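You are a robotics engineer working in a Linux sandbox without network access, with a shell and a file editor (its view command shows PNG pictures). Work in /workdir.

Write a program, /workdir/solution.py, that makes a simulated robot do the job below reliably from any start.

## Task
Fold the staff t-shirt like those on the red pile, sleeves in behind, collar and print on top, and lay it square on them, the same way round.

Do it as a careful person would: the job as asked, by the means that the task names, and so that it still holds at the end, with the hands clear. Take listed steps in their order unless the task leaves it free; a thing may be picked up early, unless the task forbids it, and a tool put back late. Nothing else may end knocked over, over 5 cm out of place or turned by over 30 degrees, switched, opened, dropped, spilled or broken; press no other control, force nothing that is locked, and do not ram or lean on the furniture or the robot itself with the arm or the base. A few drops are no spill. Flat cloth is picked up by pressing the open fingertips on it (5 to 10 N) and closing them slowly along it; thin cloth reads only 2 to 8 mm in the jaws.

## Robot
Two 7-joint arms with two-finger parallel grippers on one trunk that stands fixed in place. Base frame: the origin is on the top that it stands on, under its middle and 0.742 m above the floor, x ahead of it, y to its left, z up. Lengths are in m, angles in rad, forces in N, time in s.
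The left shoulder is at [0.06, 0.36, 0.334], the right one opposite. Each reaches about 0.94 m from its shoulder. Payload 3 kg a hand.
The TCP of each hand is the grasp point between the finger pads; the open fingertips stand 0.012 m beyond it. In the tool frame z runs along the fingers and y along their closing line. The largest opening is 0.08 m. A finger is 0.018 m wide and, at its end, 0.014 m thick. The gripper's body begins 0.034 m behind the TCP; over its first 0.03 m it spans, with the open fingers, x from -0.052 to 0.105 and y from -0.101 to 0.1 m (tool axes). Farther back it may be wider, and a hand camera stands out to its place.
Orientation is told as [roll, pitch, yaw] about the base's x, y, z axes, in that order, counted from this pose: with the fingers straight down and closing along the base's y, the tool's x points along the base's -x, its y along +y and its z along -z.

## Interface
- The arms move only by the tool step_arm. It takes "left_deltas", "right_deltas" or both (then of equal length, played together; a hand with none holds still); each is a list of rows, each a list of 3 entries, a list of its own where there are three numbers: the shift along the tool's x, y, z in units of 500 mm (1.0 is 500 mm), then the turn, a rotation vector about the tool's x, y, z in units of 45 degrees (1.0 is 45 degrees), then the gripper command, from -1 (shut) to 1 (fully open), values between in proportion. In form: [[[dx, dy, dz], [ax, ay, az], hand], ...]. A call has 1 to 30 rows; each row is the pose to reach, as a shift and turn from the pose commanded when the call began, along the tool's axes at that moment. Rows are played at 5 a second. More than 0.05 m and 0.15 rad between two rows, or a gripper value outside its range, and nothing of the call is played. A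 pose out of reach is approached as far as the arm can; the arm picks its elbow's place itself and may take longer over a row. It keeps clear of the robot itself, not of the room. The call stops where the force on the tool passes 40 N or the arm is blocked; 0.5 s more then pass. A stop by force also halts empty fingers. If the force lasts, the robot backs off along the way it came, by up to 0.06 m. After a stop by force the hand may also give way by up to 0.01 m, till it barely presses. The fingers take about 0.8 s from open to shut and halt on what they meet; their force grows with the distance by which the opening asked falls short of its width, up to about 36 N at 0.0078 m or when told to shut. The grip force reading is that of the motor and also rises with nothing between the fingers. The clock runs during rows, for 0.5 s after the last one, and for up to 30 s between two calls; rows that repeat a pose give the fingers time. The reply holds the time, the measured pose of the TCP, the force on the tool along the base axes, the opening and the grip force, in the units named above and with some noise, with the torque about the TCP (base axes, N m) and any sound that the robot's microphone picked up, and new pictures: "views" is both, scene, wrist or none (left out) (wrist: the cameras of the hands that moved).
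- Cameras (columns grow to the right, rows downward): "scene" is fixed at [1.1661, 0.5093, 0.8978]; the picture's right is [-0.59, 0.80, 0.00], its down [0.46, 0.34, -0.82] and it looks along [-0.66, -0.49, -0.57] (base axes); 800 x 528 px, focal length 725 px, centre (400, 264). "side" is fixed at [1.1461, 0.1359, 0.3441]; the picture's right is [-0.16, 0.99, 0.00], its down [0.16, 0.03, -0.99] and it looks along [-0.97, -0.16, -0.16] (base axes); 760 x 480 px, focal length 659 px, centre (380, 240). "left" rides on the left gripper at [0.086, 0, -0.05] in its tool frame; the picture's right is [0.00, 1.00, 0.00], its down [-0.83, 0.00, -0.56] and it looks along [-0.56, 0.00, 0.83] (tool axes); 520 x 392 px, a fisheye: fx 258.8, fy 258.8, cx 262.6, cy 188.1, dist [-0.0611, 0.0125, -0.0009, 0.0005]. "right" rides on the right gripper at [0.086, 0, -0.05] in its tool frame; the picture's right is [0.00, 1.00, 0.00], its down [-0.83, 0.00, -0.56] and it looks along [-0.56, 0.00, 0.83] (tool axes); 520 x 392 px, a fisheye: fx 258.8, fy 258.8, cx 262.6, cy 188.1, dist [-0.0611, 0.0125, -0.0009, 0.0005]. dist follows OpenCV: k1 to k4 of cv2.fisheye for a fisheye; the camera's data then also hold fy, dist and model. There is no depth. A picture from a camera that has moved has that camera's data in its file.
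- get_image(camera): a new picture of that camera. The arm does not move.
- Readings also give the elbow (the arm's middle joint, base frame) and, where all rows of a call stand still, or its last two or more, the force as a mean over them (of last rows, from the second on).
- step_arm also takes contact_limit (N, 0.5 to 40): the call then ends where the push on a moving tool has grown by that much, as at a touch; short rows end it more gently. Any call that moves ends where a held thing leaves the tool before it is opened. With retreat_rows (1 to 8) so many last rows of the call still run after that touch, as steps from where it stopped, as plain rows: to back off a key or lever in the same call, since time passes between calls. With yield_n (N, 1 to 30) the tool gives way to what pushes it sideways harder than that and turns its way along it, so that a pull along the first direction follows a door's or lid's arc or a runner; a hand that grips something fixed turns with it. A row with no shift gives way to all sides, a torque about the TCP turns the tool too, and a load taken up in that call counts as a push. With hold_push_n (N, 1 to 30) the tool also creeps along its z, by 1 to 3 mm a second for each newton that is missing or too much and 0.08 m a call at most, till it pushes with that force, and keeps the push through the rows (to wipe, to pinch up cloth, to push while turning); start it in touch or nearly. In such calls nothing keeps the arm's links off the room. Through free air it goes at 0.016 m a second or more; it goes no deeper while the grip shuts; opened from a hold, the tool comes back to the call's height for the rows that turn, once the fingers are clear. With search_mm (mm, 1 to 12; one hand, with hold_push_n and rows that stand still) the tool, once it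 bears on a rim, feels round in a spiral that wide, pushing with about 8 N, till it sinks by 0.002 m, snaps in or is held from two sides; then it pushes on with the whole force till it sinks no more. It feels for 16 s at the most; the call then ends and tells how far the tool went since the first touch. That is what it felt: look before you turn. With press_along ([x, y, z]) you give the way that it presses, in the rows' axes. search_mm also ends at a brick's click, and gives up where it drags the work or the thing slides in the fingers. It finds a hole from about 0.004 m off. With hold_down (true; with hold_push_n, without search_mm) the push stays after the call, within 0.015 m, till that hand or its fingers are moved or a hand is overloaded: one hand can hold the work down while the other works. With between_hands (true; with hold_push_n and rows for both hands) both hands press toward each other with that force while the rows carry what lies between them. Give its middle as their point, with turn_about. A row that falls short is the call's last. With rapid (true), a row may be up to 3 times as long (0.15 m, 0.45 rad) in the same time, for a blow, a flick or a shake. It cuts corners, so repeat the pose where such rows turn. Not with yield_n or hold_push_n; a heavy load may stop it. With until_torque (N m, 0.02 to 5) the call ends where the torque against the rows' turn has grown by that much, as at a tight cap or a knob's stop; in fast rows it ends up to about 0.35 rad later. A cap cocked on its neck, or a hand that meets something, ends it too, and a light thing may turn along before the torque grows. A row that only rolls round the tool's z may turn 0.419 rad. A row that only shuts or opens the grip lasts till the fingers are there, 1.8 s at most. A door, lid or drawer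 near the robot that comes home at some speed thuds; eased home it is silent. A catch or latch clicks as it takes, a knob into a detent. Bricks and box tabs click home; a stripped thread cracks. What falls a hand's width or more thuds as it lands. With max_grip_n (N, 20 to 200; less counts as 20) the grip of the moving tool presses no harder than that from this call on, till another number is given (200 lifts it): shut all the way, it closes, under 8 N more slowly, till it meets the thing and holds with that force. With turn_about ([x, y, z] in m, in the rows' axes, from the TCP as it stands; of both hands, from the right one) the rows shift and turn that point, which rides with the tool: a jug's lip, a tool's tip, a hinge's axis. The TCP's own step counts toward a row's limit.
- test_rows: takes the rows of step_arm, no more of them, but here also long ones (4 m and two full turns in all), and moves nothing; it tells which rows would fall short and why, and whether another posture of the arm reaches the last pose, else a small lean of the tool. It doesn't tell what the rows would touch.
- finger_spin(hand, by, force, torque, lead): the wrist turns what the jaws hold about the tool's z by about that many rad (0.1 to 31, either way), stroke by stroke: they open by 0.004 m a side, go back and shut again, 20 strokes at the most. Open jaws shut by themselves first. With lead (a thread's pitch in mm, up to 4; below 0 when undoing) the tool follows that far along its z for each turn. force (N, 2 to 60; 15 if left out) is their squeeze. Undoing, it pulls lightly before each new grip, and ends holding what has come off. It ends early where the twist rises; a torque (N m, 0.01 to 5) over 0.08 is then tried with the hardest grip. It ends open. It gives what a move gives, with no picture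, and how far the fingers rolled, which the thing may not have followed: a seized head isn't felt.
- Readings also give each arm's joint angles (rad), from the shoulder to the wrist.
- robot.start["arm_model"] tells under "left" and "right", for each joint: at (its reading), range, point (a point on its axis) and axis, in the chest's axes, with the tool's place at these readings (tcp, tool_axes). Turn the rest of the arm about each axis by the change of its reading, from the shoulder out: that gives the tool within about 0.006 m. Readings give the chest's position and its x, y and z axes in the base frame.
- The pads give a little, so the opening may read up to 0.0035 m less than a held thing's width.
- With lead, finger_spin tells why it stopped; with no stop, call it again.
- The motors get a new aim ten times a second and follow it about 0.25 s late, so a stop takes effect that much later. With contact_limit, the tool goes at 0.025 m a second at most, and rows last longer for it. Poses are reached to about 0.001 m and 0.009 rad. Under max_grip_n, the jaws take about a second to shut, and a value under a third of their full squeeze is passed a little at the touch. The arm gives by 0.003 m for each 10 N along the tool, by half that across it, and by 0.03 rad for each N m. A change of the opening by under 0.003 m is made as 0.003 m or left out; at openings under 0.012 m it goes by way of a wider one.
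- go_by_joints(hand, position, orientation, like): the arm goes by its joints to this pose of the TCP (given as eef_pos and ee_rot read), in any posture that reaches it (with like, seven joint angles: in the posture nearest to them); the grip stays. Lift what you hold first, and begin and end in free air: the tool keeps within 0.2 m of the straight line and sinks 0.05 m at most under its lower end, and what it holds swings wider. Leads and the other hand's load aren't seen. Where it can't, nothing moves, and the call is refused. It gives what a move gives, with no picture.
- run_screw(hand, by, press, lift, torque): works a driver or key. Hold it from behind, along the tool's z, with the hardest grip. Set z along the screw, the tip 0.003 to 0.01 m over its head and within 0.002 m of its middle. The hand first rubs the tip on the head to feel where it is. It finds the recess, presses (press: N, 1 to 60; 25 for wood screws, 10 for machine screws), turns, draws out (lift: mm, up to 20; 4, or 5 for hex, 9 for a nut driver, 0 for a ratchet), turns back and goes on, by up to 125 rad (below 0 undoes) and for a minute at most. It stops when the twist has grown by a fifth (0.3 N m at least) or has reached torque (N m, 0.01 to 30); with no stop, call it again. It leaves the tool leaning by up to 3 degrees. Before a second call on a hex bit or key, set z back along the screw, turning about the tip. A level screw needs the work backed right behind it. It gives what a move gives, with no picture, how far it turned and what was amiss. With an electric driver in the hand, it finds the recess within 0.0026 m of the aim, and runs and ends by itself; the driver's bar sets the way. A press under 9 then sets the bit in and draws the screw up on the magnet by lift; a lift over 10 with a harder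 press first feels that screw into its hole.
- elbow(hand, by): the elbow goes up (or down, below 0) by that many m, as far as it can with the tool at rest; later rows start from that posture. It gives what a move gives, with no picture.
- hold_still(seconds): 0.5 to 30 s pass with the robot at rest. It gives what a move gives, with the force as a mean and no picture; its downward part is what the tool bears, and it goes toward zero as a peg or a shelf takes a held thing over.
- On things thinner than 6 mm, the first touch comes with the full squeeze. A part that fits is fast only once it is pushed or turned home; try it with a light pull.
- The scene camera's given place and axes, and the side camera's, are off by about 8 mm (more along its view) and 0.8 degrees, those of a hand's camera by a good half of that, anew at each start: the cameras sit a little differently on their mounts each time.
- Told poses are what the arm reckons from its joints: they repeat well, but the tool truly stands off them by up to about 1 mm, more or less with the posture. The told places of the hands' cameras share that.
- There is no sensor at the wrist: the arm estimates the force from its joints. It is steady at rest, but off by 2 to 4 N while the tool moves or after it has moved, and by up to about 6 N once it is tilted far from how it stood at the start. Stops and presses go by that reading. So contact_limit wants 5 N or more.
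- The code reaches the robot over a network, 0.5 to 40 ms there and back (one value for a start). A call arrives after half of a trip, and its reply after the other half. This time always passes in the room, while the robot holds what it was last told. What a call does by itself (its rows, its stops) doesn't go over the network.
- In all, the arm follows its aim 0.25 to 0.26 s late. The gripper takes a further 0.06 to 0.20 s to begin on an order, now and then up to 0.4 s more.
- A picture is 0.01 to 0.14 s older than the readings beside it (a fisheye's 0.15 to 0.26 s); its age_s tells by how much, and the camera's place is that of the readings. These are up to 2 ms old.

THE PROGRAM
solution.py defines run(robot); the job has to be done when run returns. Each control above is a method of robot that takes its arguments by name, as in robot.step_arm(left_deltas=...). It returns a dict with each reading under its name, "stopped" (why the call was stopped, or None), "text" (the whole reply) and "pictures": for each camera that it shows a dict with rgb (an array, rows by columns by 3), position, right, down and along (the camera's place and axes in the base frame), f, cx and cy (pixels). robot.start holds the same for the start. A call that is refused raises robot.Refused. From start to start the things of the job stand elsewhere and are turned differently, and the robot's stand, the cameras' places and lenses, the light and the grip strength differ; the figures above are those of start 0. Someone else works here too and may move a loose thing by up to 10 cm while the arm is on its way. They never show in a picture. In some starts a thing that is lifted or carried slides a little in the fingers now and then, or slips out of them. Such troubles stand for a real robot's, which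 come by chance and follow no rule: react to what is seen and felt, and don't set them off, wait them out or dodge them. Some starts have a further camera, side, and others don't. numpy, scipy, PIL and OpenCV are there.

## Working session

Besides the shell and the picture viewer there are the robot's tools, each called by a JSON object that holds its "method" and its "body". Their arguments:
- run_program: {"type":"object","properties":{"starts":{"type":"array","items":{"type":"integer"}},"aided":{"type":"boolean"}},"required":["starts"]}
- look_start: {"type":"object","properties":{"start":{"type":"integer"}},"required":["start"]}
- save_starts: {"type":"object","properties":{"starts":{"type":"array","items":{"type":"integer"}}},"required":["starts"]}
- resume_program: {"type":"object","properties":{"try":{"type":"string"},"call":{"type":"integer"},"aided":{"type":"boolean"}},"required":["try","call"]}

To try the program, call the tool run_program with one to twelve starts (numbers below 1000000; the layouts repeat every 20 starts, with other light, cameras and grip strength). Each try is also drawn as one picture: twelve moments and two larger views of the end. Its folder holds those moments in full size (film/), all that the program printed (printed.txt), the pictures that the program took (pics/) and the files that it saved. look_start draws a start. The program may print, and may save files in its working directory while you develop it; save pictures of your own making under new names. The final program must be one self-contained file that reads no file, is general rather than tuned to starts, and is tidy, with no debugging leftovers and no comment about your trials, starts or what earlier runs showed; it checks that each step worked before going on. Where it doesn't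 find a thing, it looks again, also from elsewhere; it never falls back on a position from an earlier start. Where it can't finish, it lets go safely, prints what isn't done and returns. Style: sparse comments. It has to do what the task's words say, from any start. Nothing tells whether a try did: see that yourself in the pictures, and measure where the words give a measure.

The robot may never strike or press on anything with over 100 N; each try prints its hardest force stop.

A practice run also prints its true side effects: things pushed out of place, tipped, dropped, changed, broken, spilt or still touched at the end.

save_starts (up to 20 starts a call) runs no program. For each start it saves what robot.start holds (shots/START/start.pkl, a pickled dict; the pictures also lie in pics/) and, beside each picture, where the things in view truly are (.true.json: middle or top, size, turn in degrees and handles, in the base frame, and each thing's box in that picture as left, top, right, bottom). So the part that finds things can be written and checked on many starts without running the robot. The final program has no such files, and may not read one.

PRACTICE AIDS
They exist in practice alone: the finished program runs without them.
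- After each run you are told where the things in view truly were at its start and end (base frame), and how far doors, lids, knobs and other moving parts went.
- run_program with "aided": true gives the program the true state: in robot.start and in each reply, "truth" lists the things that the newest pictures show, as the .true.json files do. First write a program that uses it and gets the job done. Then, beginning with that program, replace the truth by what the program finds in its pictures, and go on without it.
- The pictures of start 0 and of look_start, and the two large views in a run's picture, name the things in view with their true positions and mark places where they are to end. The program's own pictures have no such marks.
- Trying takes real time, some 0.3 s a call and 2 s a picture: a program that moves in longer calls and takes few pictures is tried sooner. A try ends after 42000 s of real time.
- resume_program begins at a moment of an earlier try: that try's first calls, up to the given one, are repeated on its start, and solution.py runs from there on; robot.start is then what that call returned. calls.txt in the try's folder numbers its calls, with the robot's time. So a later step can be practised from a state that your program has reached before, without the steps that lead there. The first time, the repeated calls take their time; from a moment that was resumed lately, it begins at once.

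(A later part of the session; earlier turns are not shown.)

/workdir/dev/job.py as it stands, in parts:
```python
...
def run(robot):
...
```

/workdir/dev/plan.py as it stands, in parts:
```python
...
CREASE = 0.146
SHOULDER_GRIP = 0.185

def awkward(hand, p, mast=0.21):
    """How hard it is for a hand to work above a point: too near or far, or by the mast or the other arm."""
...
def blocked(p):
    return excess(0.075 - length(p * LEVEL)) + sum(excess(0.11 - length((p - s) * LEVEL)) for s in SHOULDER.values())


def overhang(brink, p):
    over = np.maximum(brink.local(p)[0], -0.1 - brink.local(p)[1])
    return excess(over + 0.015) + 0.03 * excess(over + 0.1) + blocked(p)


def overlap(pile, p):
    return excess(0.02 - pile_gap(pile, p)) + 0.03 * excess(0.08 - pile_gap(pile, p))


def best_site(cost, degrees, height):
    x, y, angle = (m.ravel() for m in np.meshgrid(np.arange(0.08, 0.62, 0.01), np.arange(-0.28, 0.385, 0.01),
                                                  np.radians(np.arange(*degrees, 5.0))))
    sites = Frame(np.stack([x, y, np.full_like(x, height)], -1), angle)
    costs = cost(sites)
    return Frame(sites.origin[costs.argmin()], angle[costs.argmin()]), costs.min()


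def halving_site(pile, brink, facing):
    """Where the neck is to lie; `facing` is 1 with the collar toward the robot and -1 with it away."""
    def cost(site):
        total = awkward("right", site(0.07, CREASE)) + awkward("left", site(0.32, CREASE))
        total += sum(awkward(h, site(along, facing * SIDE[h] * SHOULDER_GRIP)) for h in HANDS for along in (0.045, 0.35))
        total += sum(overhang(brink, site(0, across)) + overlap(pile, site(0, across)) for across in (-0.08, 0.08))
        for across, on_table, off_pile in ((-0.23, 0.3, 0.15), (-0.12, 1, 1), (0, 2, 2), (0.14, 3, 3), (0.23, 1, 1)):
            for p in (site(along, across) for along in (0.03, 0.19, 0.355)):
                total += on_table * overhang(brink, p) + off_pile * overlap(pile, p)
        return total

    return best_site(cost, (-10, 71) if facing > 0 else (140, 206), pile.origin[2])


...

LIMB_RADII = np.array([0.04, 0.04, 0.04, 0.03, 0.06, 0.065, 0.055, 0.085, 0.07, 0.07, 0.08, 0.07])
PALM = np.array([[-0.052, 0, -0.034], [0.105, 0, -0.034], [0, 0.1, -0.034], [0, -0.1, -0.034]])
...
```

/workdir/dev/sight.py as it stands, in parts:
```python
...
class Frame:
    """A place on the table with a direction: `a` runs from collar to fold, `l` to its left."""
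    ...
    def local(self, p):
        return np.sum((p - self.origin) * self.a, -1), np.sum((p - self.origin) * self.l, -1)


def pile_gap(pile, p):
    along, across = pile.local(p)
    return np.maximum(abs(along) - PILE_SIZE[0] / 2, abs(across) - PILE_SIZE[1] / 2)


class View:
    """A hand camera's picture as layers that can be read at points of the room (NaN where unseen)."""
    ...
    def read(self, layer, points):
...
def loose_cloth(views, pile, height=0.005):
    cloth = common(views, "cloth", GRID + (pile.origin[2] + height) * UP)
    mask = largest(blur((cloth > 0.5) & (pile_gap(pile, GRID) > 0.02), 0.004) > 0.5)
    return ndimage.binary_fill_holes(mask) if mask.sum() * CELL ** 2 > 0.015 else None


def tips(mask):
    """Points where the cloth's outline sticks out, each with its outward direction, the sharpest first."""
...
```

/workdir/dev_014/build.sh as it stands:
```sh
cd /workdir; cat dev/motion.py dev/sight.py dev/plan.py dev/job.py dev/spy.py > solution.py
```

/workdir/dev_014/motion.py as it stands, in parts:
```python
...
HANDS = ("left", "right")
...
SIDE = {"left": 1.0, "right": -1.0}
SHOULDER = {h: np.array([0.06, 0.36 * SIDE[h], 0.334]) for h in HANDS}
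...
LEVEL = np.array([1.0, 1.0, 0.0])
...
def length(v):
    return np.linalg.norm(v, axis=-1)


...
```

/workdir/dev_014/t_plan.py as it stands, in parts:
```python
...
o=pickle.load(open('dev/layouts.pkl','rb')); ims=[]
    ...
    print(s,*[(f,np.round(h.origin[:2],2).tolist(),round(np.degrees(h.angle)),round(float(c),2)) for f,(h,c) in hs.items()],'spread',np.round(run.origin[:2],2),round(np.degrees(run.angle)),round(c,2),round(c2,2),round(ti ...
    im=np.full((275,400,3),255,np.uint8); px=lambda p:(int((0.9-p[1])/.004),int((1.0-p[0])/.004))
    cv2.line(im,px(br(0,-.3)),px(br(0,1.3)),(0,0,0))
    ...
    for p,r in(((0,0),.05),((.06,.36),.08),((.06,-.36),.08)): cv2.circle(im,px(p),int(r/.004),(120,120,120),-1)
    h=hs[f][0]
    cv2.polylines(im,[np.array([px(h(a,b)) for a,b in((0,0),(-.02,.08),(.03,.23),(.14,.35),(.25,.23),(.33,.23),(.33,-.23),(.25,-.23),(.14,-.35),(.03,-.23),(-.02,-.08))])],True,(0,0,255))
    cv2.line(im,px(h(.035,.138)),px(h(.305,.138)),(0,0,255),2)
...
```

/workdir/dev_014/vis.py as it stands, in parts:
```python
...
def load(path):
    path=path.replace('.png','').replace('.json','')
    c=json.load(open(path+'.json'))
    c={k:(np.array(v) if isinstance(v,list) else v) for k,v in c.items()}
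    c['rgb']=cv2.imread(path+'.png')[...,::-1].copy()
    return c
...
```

View /workdir/v/a.jpg

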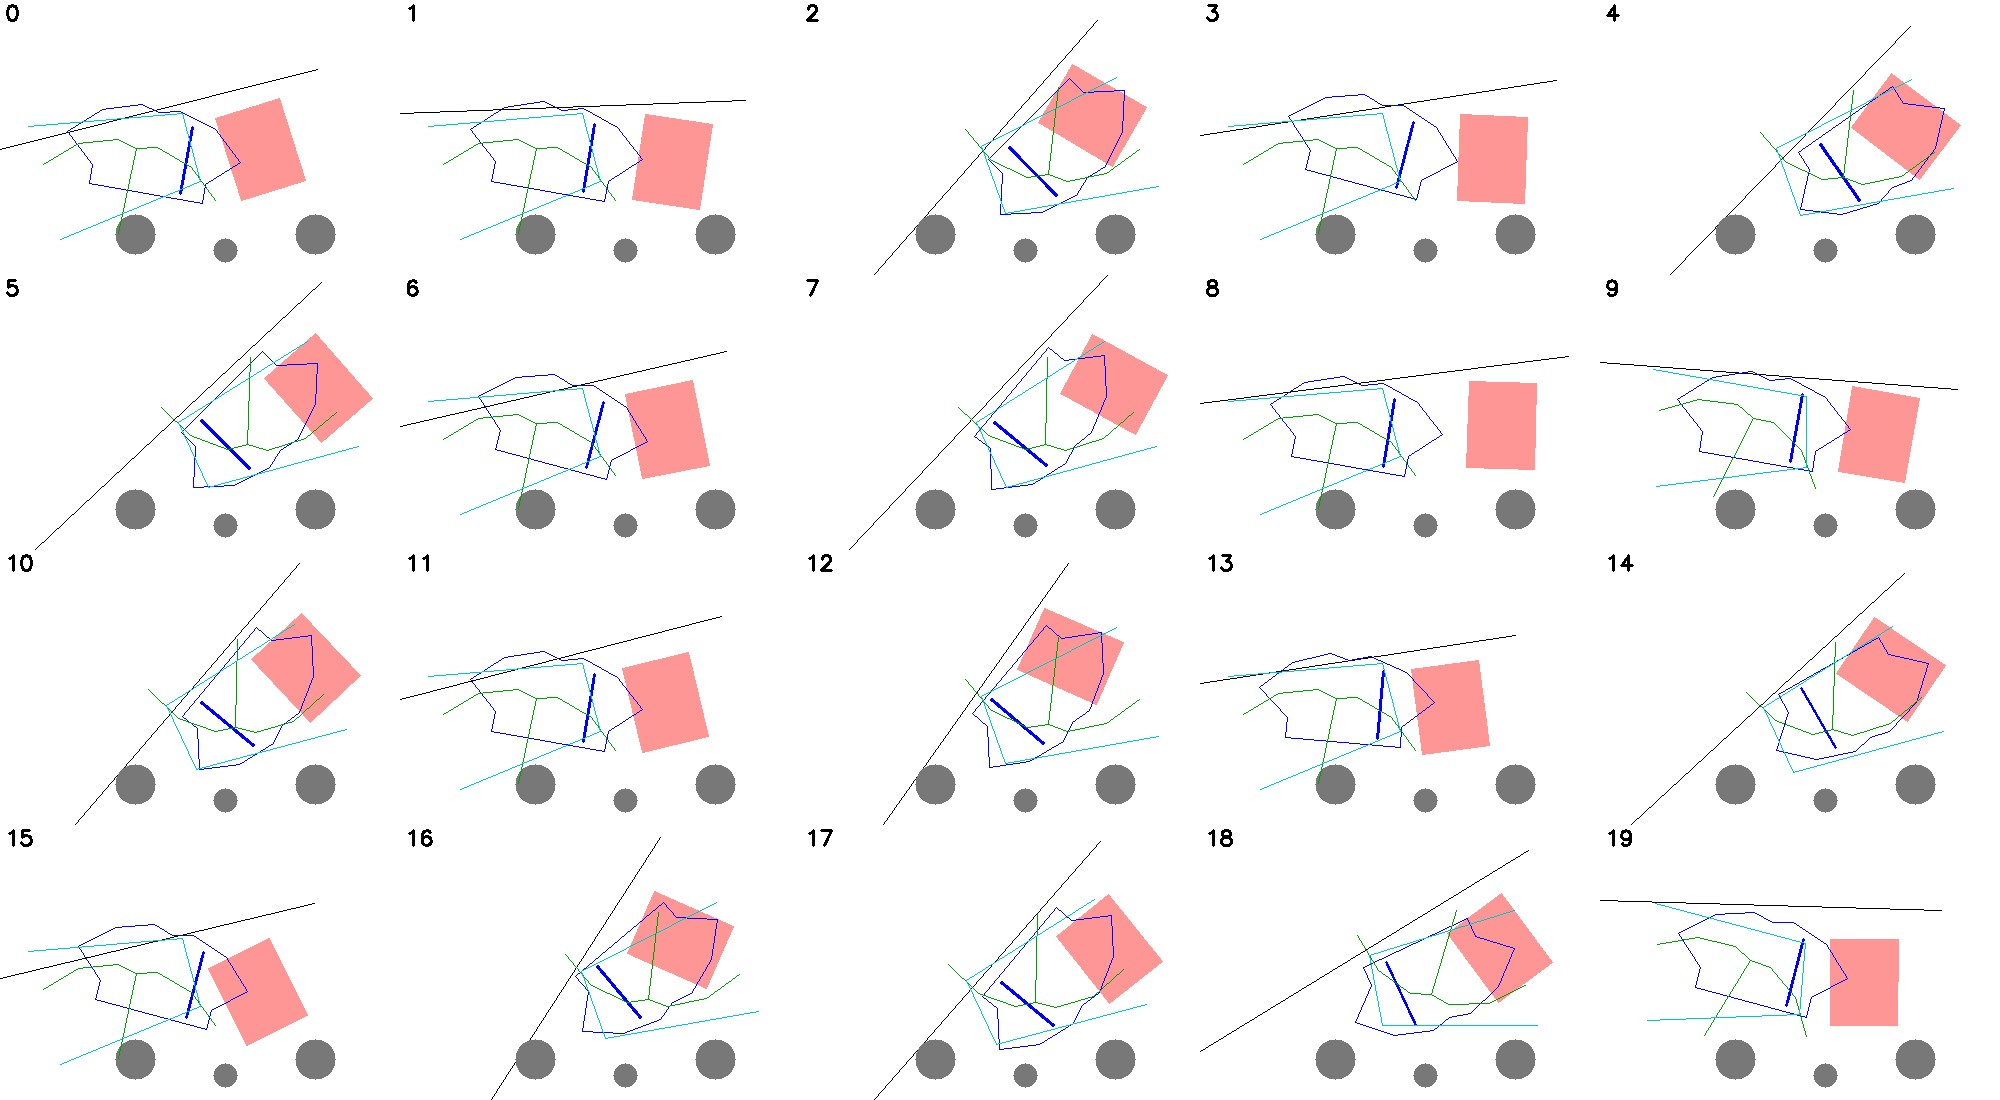

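```bash
cd /workdir && python3 - <<'EOF'
def between(path,a,b,new):
    s=open(path).read(); i=s.index(a); j=s.index(b,i); open(path,'w').write(s[:i]+new+s[j:])
between('dev/plan.py','def halving_site','LIMB_RADII =','''def halving_site(pile, brink):
    """Where the neck of the halved shirt is to lie; its right side may rest on the pile."""
    def cost(site):
        total = awkward("right", site(0.06, CREASE)) + awkward("left", site(0.31, CREASE))
        total += sum(awkward(h, site(along, SIDE[h] * SHOULDER_GRIP)) for h in HANDS for along in (0.055, 0.35))
        total += sum(overhang(brink, site(0, across)) + 0.5 * overlap(pile, site(0, across)) for across in (0, 0.08))
        for across, on_table, off_pile in ((-0.23, 0.3, 0.1), (-0.12, 1, 0.2), (0.04, 2, 1), (0.14, 3, 3), (0.23, 1, 1)):
            for p in (site(along, across) for along in (0.04, 0.19, 0.345)):
                total += on_table * overhang(brink, p) + off_pile * overlap(pile, p)
        return total

    return best_site(cost, (-10, 71), pile.origin[2])


def spreading_site(pile, brink):
    """Where the neck is to land, and the way of the sweep."""
    def cost(site):
        total = awkward("left", site(0.12, 0.165)) + awkward("right", site(0, -0.19)) + awkward("right", site(0.3, -0.33))
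        total += sum(0.5 * awkward("left", site(*p), mast=0.165) for p in ((-0.11, 0.2), (-0.03, 0.215), (0.17, 0.25)))
        total += sum(blocked(site(-0.14, across)) for across in np.linspace(-0.4, 0.1, 11))
        for p in ((-0.01, -0.23), (0.02, -0.19), (-0.04, -0.16), (-0.05, -0.06), (0, 0.09), (0.08, 0.2), (0.14, 0.17)):
            total += 2 * overhang(brink, site(*p)) + 2 * overlap(pile, site(*p))
        for p in ((0.17, 0.27), (0.21, 0.1), (0.25, -0.05), (0.28, -0.2), (0.32, -0.33), (0.03, -0.33)):
            total += 0.4 * overhang(brink, site(*p))
        return total + 0.1 * overlap(pile, site(0.06, -0.3))

    return best_site(cost, (-30, 51), pile.origin[2])


''')
s=open('dev/plan.py').read().replace('SHOULDER_GRIP = 0.185','SHOULDER_GRIP = 0.175'); open('dev/plan.py','w').write(s)
between('dev/t_plan.py',"    hs={f:","    im=np.full","""    h,ch=halving_site(pile,br); run,c=spreading_site(pile,br); sp=Frame(run(.013,.005),run.angle-.29); tip=o[s][4] if len(o[s])>4 else None
    print(s,np.round(h.origin[:2],2),round(np.degrees(h.angle)),round(ch,2),'crease gap',np.round(pile_gap(pile,h([.06,.31],CREASE)),2),'over',np.round(br.local(h(.345,[.146,.23]))[0],2),'spread',np.round(run.origin[:2],2),round(np.degrees(run.angle)),round(c,2))
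""")
s=open('dev/t_plan.py').read().replace("    h=hs[f][0]\n","""    v=[View(load(glob.glob(f'runs/00[89]_start{s}')[0]+'/c001_'+k)) for k in HANDS]; tip,out=tips(loose_cloth(v,pile))[0]; cv2.arrowedLine(im,px(tip-.06*out),px(tip),(255,0,255),2); print('     tip',tip[:2].round(2),round(length((tip-SHOULDER['left'])*LEVEL),2))
"""); open('dev/t_plan.py','w').write(s)
EOF
python3 dev/t_plan.py | paste - -
```

```text
0 [ 0.22 -0.04] 15 0.09 crease gap [0.16 0.15] over [-0.06 -0.07] spread [0.3  0.29] -15 0.04	     tip [0.51 0.15] 0.49
1 [0.21 0.07] 0 0.1 crease gap [0.25 0.29] over [-0.02 -0.02] spread [0.31 0.31] -15 0.02	     tip [0.26 0.19] 0.26
2 [ 0.28 -0.24] 45 0.06 crease gap [0.23 0.17] over [-0.03 -0.02] spread [ 0.29 -0.1 ] 10 0.08	     tip [ 0.16 -0.06] 0.43
3 [ 0.22 -0.09] 25 0.05 crease gap [0.2  0.31] over [-0.1  -0.12] spread [0.3  0.29] -15 0.03	     tip [0.26 0.12] 0.31
4 [ 0.26 -0.26] 40 0.07 crease gap [0.22 0.16] over [-0.02 -0.02] spread [ 0.28 -0.08] 10 0.11	     tip [ 0.46 -0.03] 0.56
5 [ 0.3  -0.23] 50 0.03 crease gap [0.29 0.33] over [-0.06 -0.07] spread [ 0.31 -0.1 ] 15 0.02	     tip [ 0.27 -0.1 ] 0.51
6 [ 0.23 -0.04] 10 0.09 crease gap [0.17 0.16] over [-0.02 -0.02] spread [0.3  0.28] -15 0.06	     tip [0.24 0.16] 0.27
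7 [ 0.31 -0.22] 55 0.03 crease gap [0.29 0.26] over [-0.07 -0.08] spread [ 0.31 -0.09] 15 0.01	     tip [ 0.53 -0.02] 0.61
8 [ 0.21 -0.08] 25 0.04 crease gap [0.24 0.36] over [-0.12 -0.14] spread [0.31 0.33] -10 0.02	     tip [0.52 0.01] 0.58
9 [0.22 0.07] -5 0.07 crease gap [0.27 0.29] over [-0.02 -0.02] spread [0.35 0.32] -20 0.01	     tip [0.29 0.18] 0.29
10 [ 0.3  -0.22] 50 0.05 crease gap [0.25 0.28] over [-0.02 -0.02] spread [ 0.28 -0.05] 15 0.07	     tip [ 0.17 -0.05] 0.43
11 [ 0.27 -0.03] 15 0.08 crease gap [0.17 0.17] over [-0.02 -0.02] spread [0.3  0.29] -15 0.04	     tip [0.53 0.07] 0.55
12 [ 0.32 -0.21] 60 0.06 crease gap [0.23 0.2 ] over [-0.06 -0.07] spread [ 0.29 -0.1 ] 10 0.06	     tip [ 0.2  -0.03] 0.41
13 [0.21 0.04] 5 0.13 crease gap [0.17 0.16] over [-0.03 -0.02] spread [0.3  0.34] -5 0.03	     tip [0.25 0.23] 0.23
14 [ 0.28 -0.24] 45 0.06 crease gap [0.21 0.16] over [-0.07 -0.07] spread [ 0.27 -0.04] 15 0.06	     tip [ 0.21 -0.03] 0.41
15 [ 0.23 -0.01] 15 0.11 crease gap [0.15 0.12] over [-0.02 -0.03] spread [0.3  0.29] -15 0.06	     tip [0.22 0.23] 0.2
16 [ 0.3  -0.22] 50 0.06 crease gap [0.21 0.14] over [-0.06 -0.05] spread [0.31 0.  ] -30 0.06	     tip [ 0.16 -0.02] 0.39
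17 [ 0.3  -0.24] 50 0.06 crease gap [0.22 0.27] over [-0.03 -0.03] spread [ 0.28 -0.05] 15 0.08	     tip [0.43 0.02] 0.5
18 [ 0.23 -0.09] 30 0.02 crease gap [0.34 0.31] over [-0.05 -0.05] spread [0.29 0.07] -30 0.05	     tip [ 0.28 -0.02] 0.44
19 [0.28 0.18] -10 0.03 crease gap [0.34 0.29] over [-0.03 -0.02] spread [0.35 0.34] -15 0.0	     tip [0.36 0.2 ] 0.34
```

View /workdir/v/a.jpg

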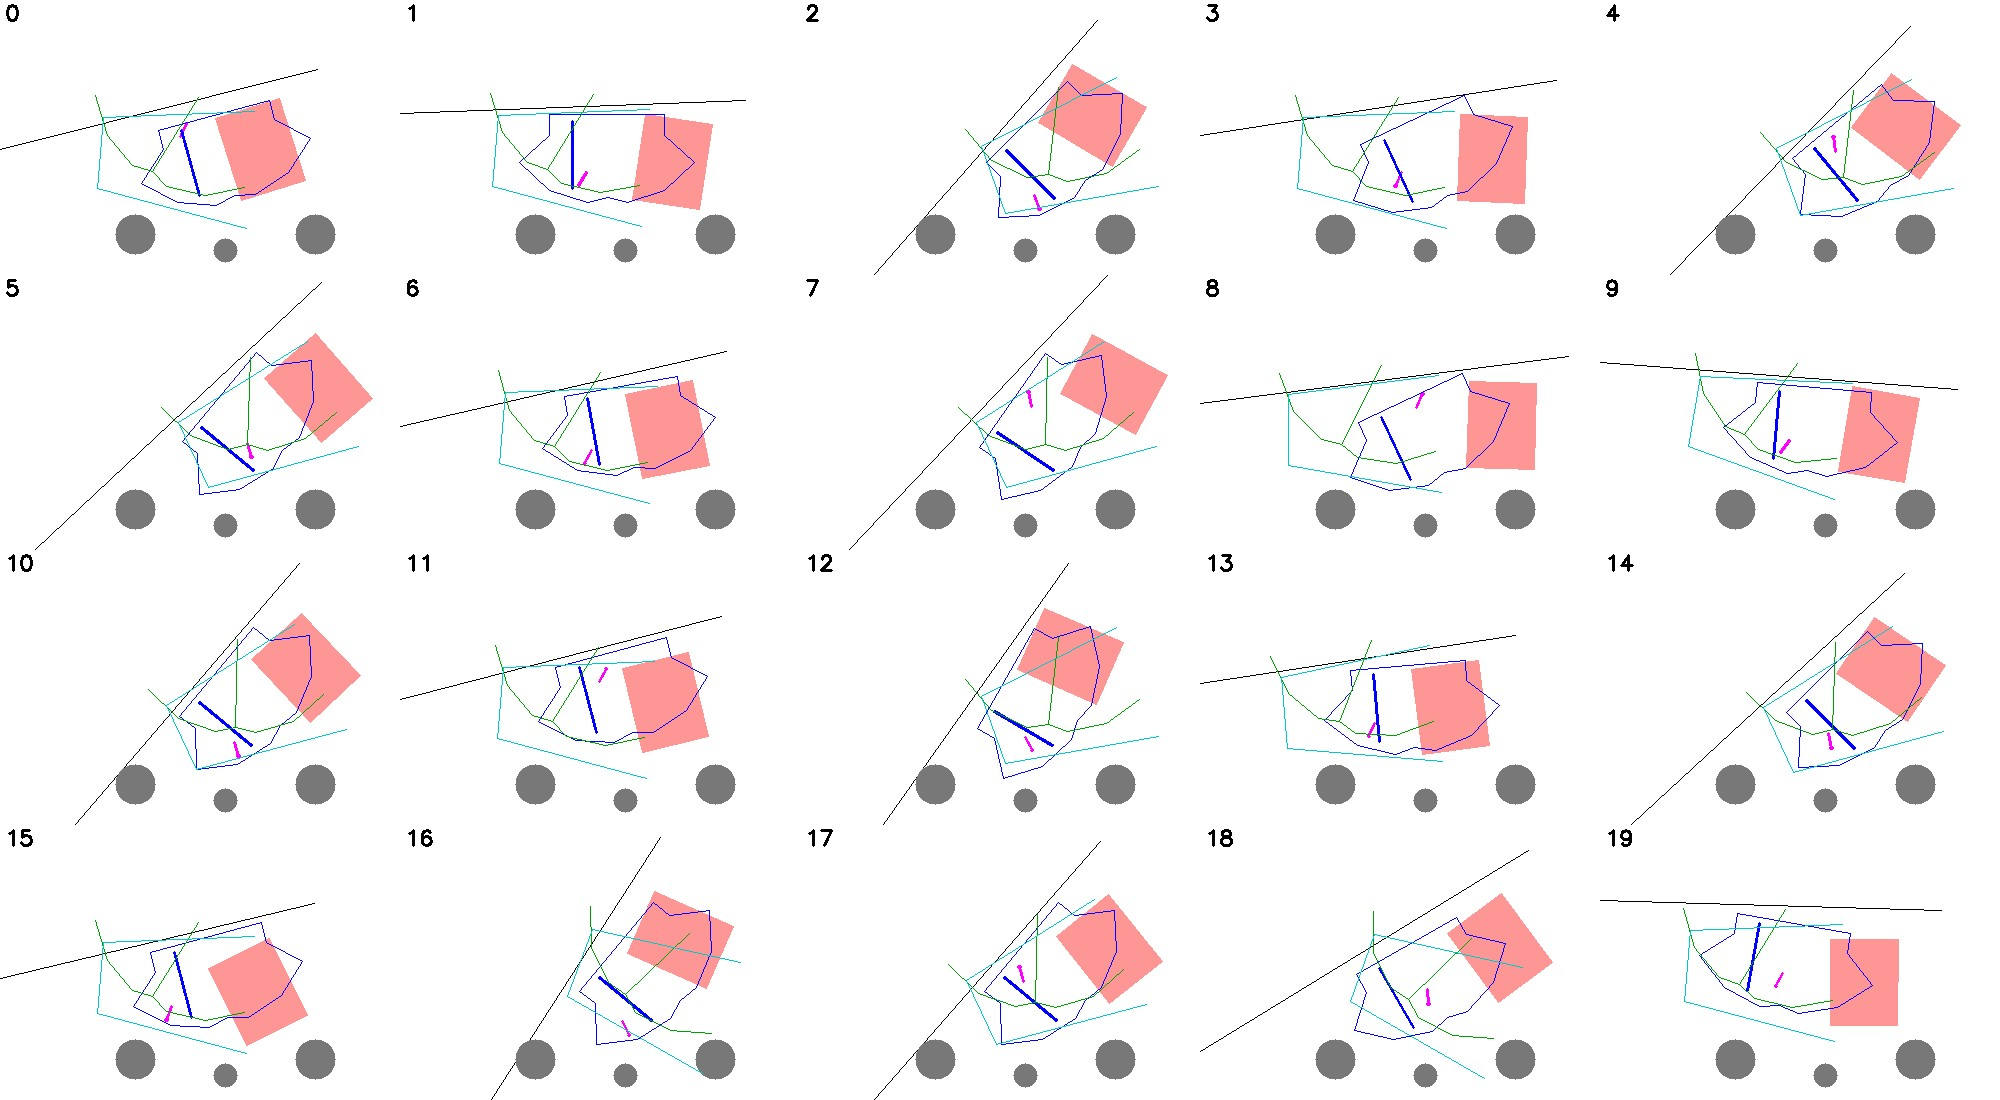

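```bash
cd /workdir && wc -l dev/*.py && cat dev/build.sh
```

```text
   14 dev/diag.py
   14 dev/e1.py
   21 dev/e2.py
   40 dev/e3.py
   99 dev/e4.py
   22 dev/e5.py
  237 dev/e6.py
   25 dev/e7.py
   24 dev/e8.py
   66 dev/fake.py
   14 dev/fin.py
   26 dev/hem.py
   16 dev/jl.py
  271 dev/job.py
  109 dev/lib0.py
   10 dev/mont.py
  156 dev/motion.py
    8 dev/ortho.py
   11 dev/patch.py
   21 dev/pick.py
  121 dev/plan.py
  218 dev/sight.py
   32 dev/spy.py
   22 dev/t_collar.py
   26 dev/t_e8.py
    9 dev/t_low.py
   19 dev/t_plan.py
   14 dev/t_probe.py
   18 dev/t_survey.py
   15 dev/tops.py
   11 dev/tr.py
   35 dev/vis.py
 1744 total
cd /workdir; cat dev/motion.py dev/sight.py dev/plan.py dev/job.py dev/spy.py > solution.py
```

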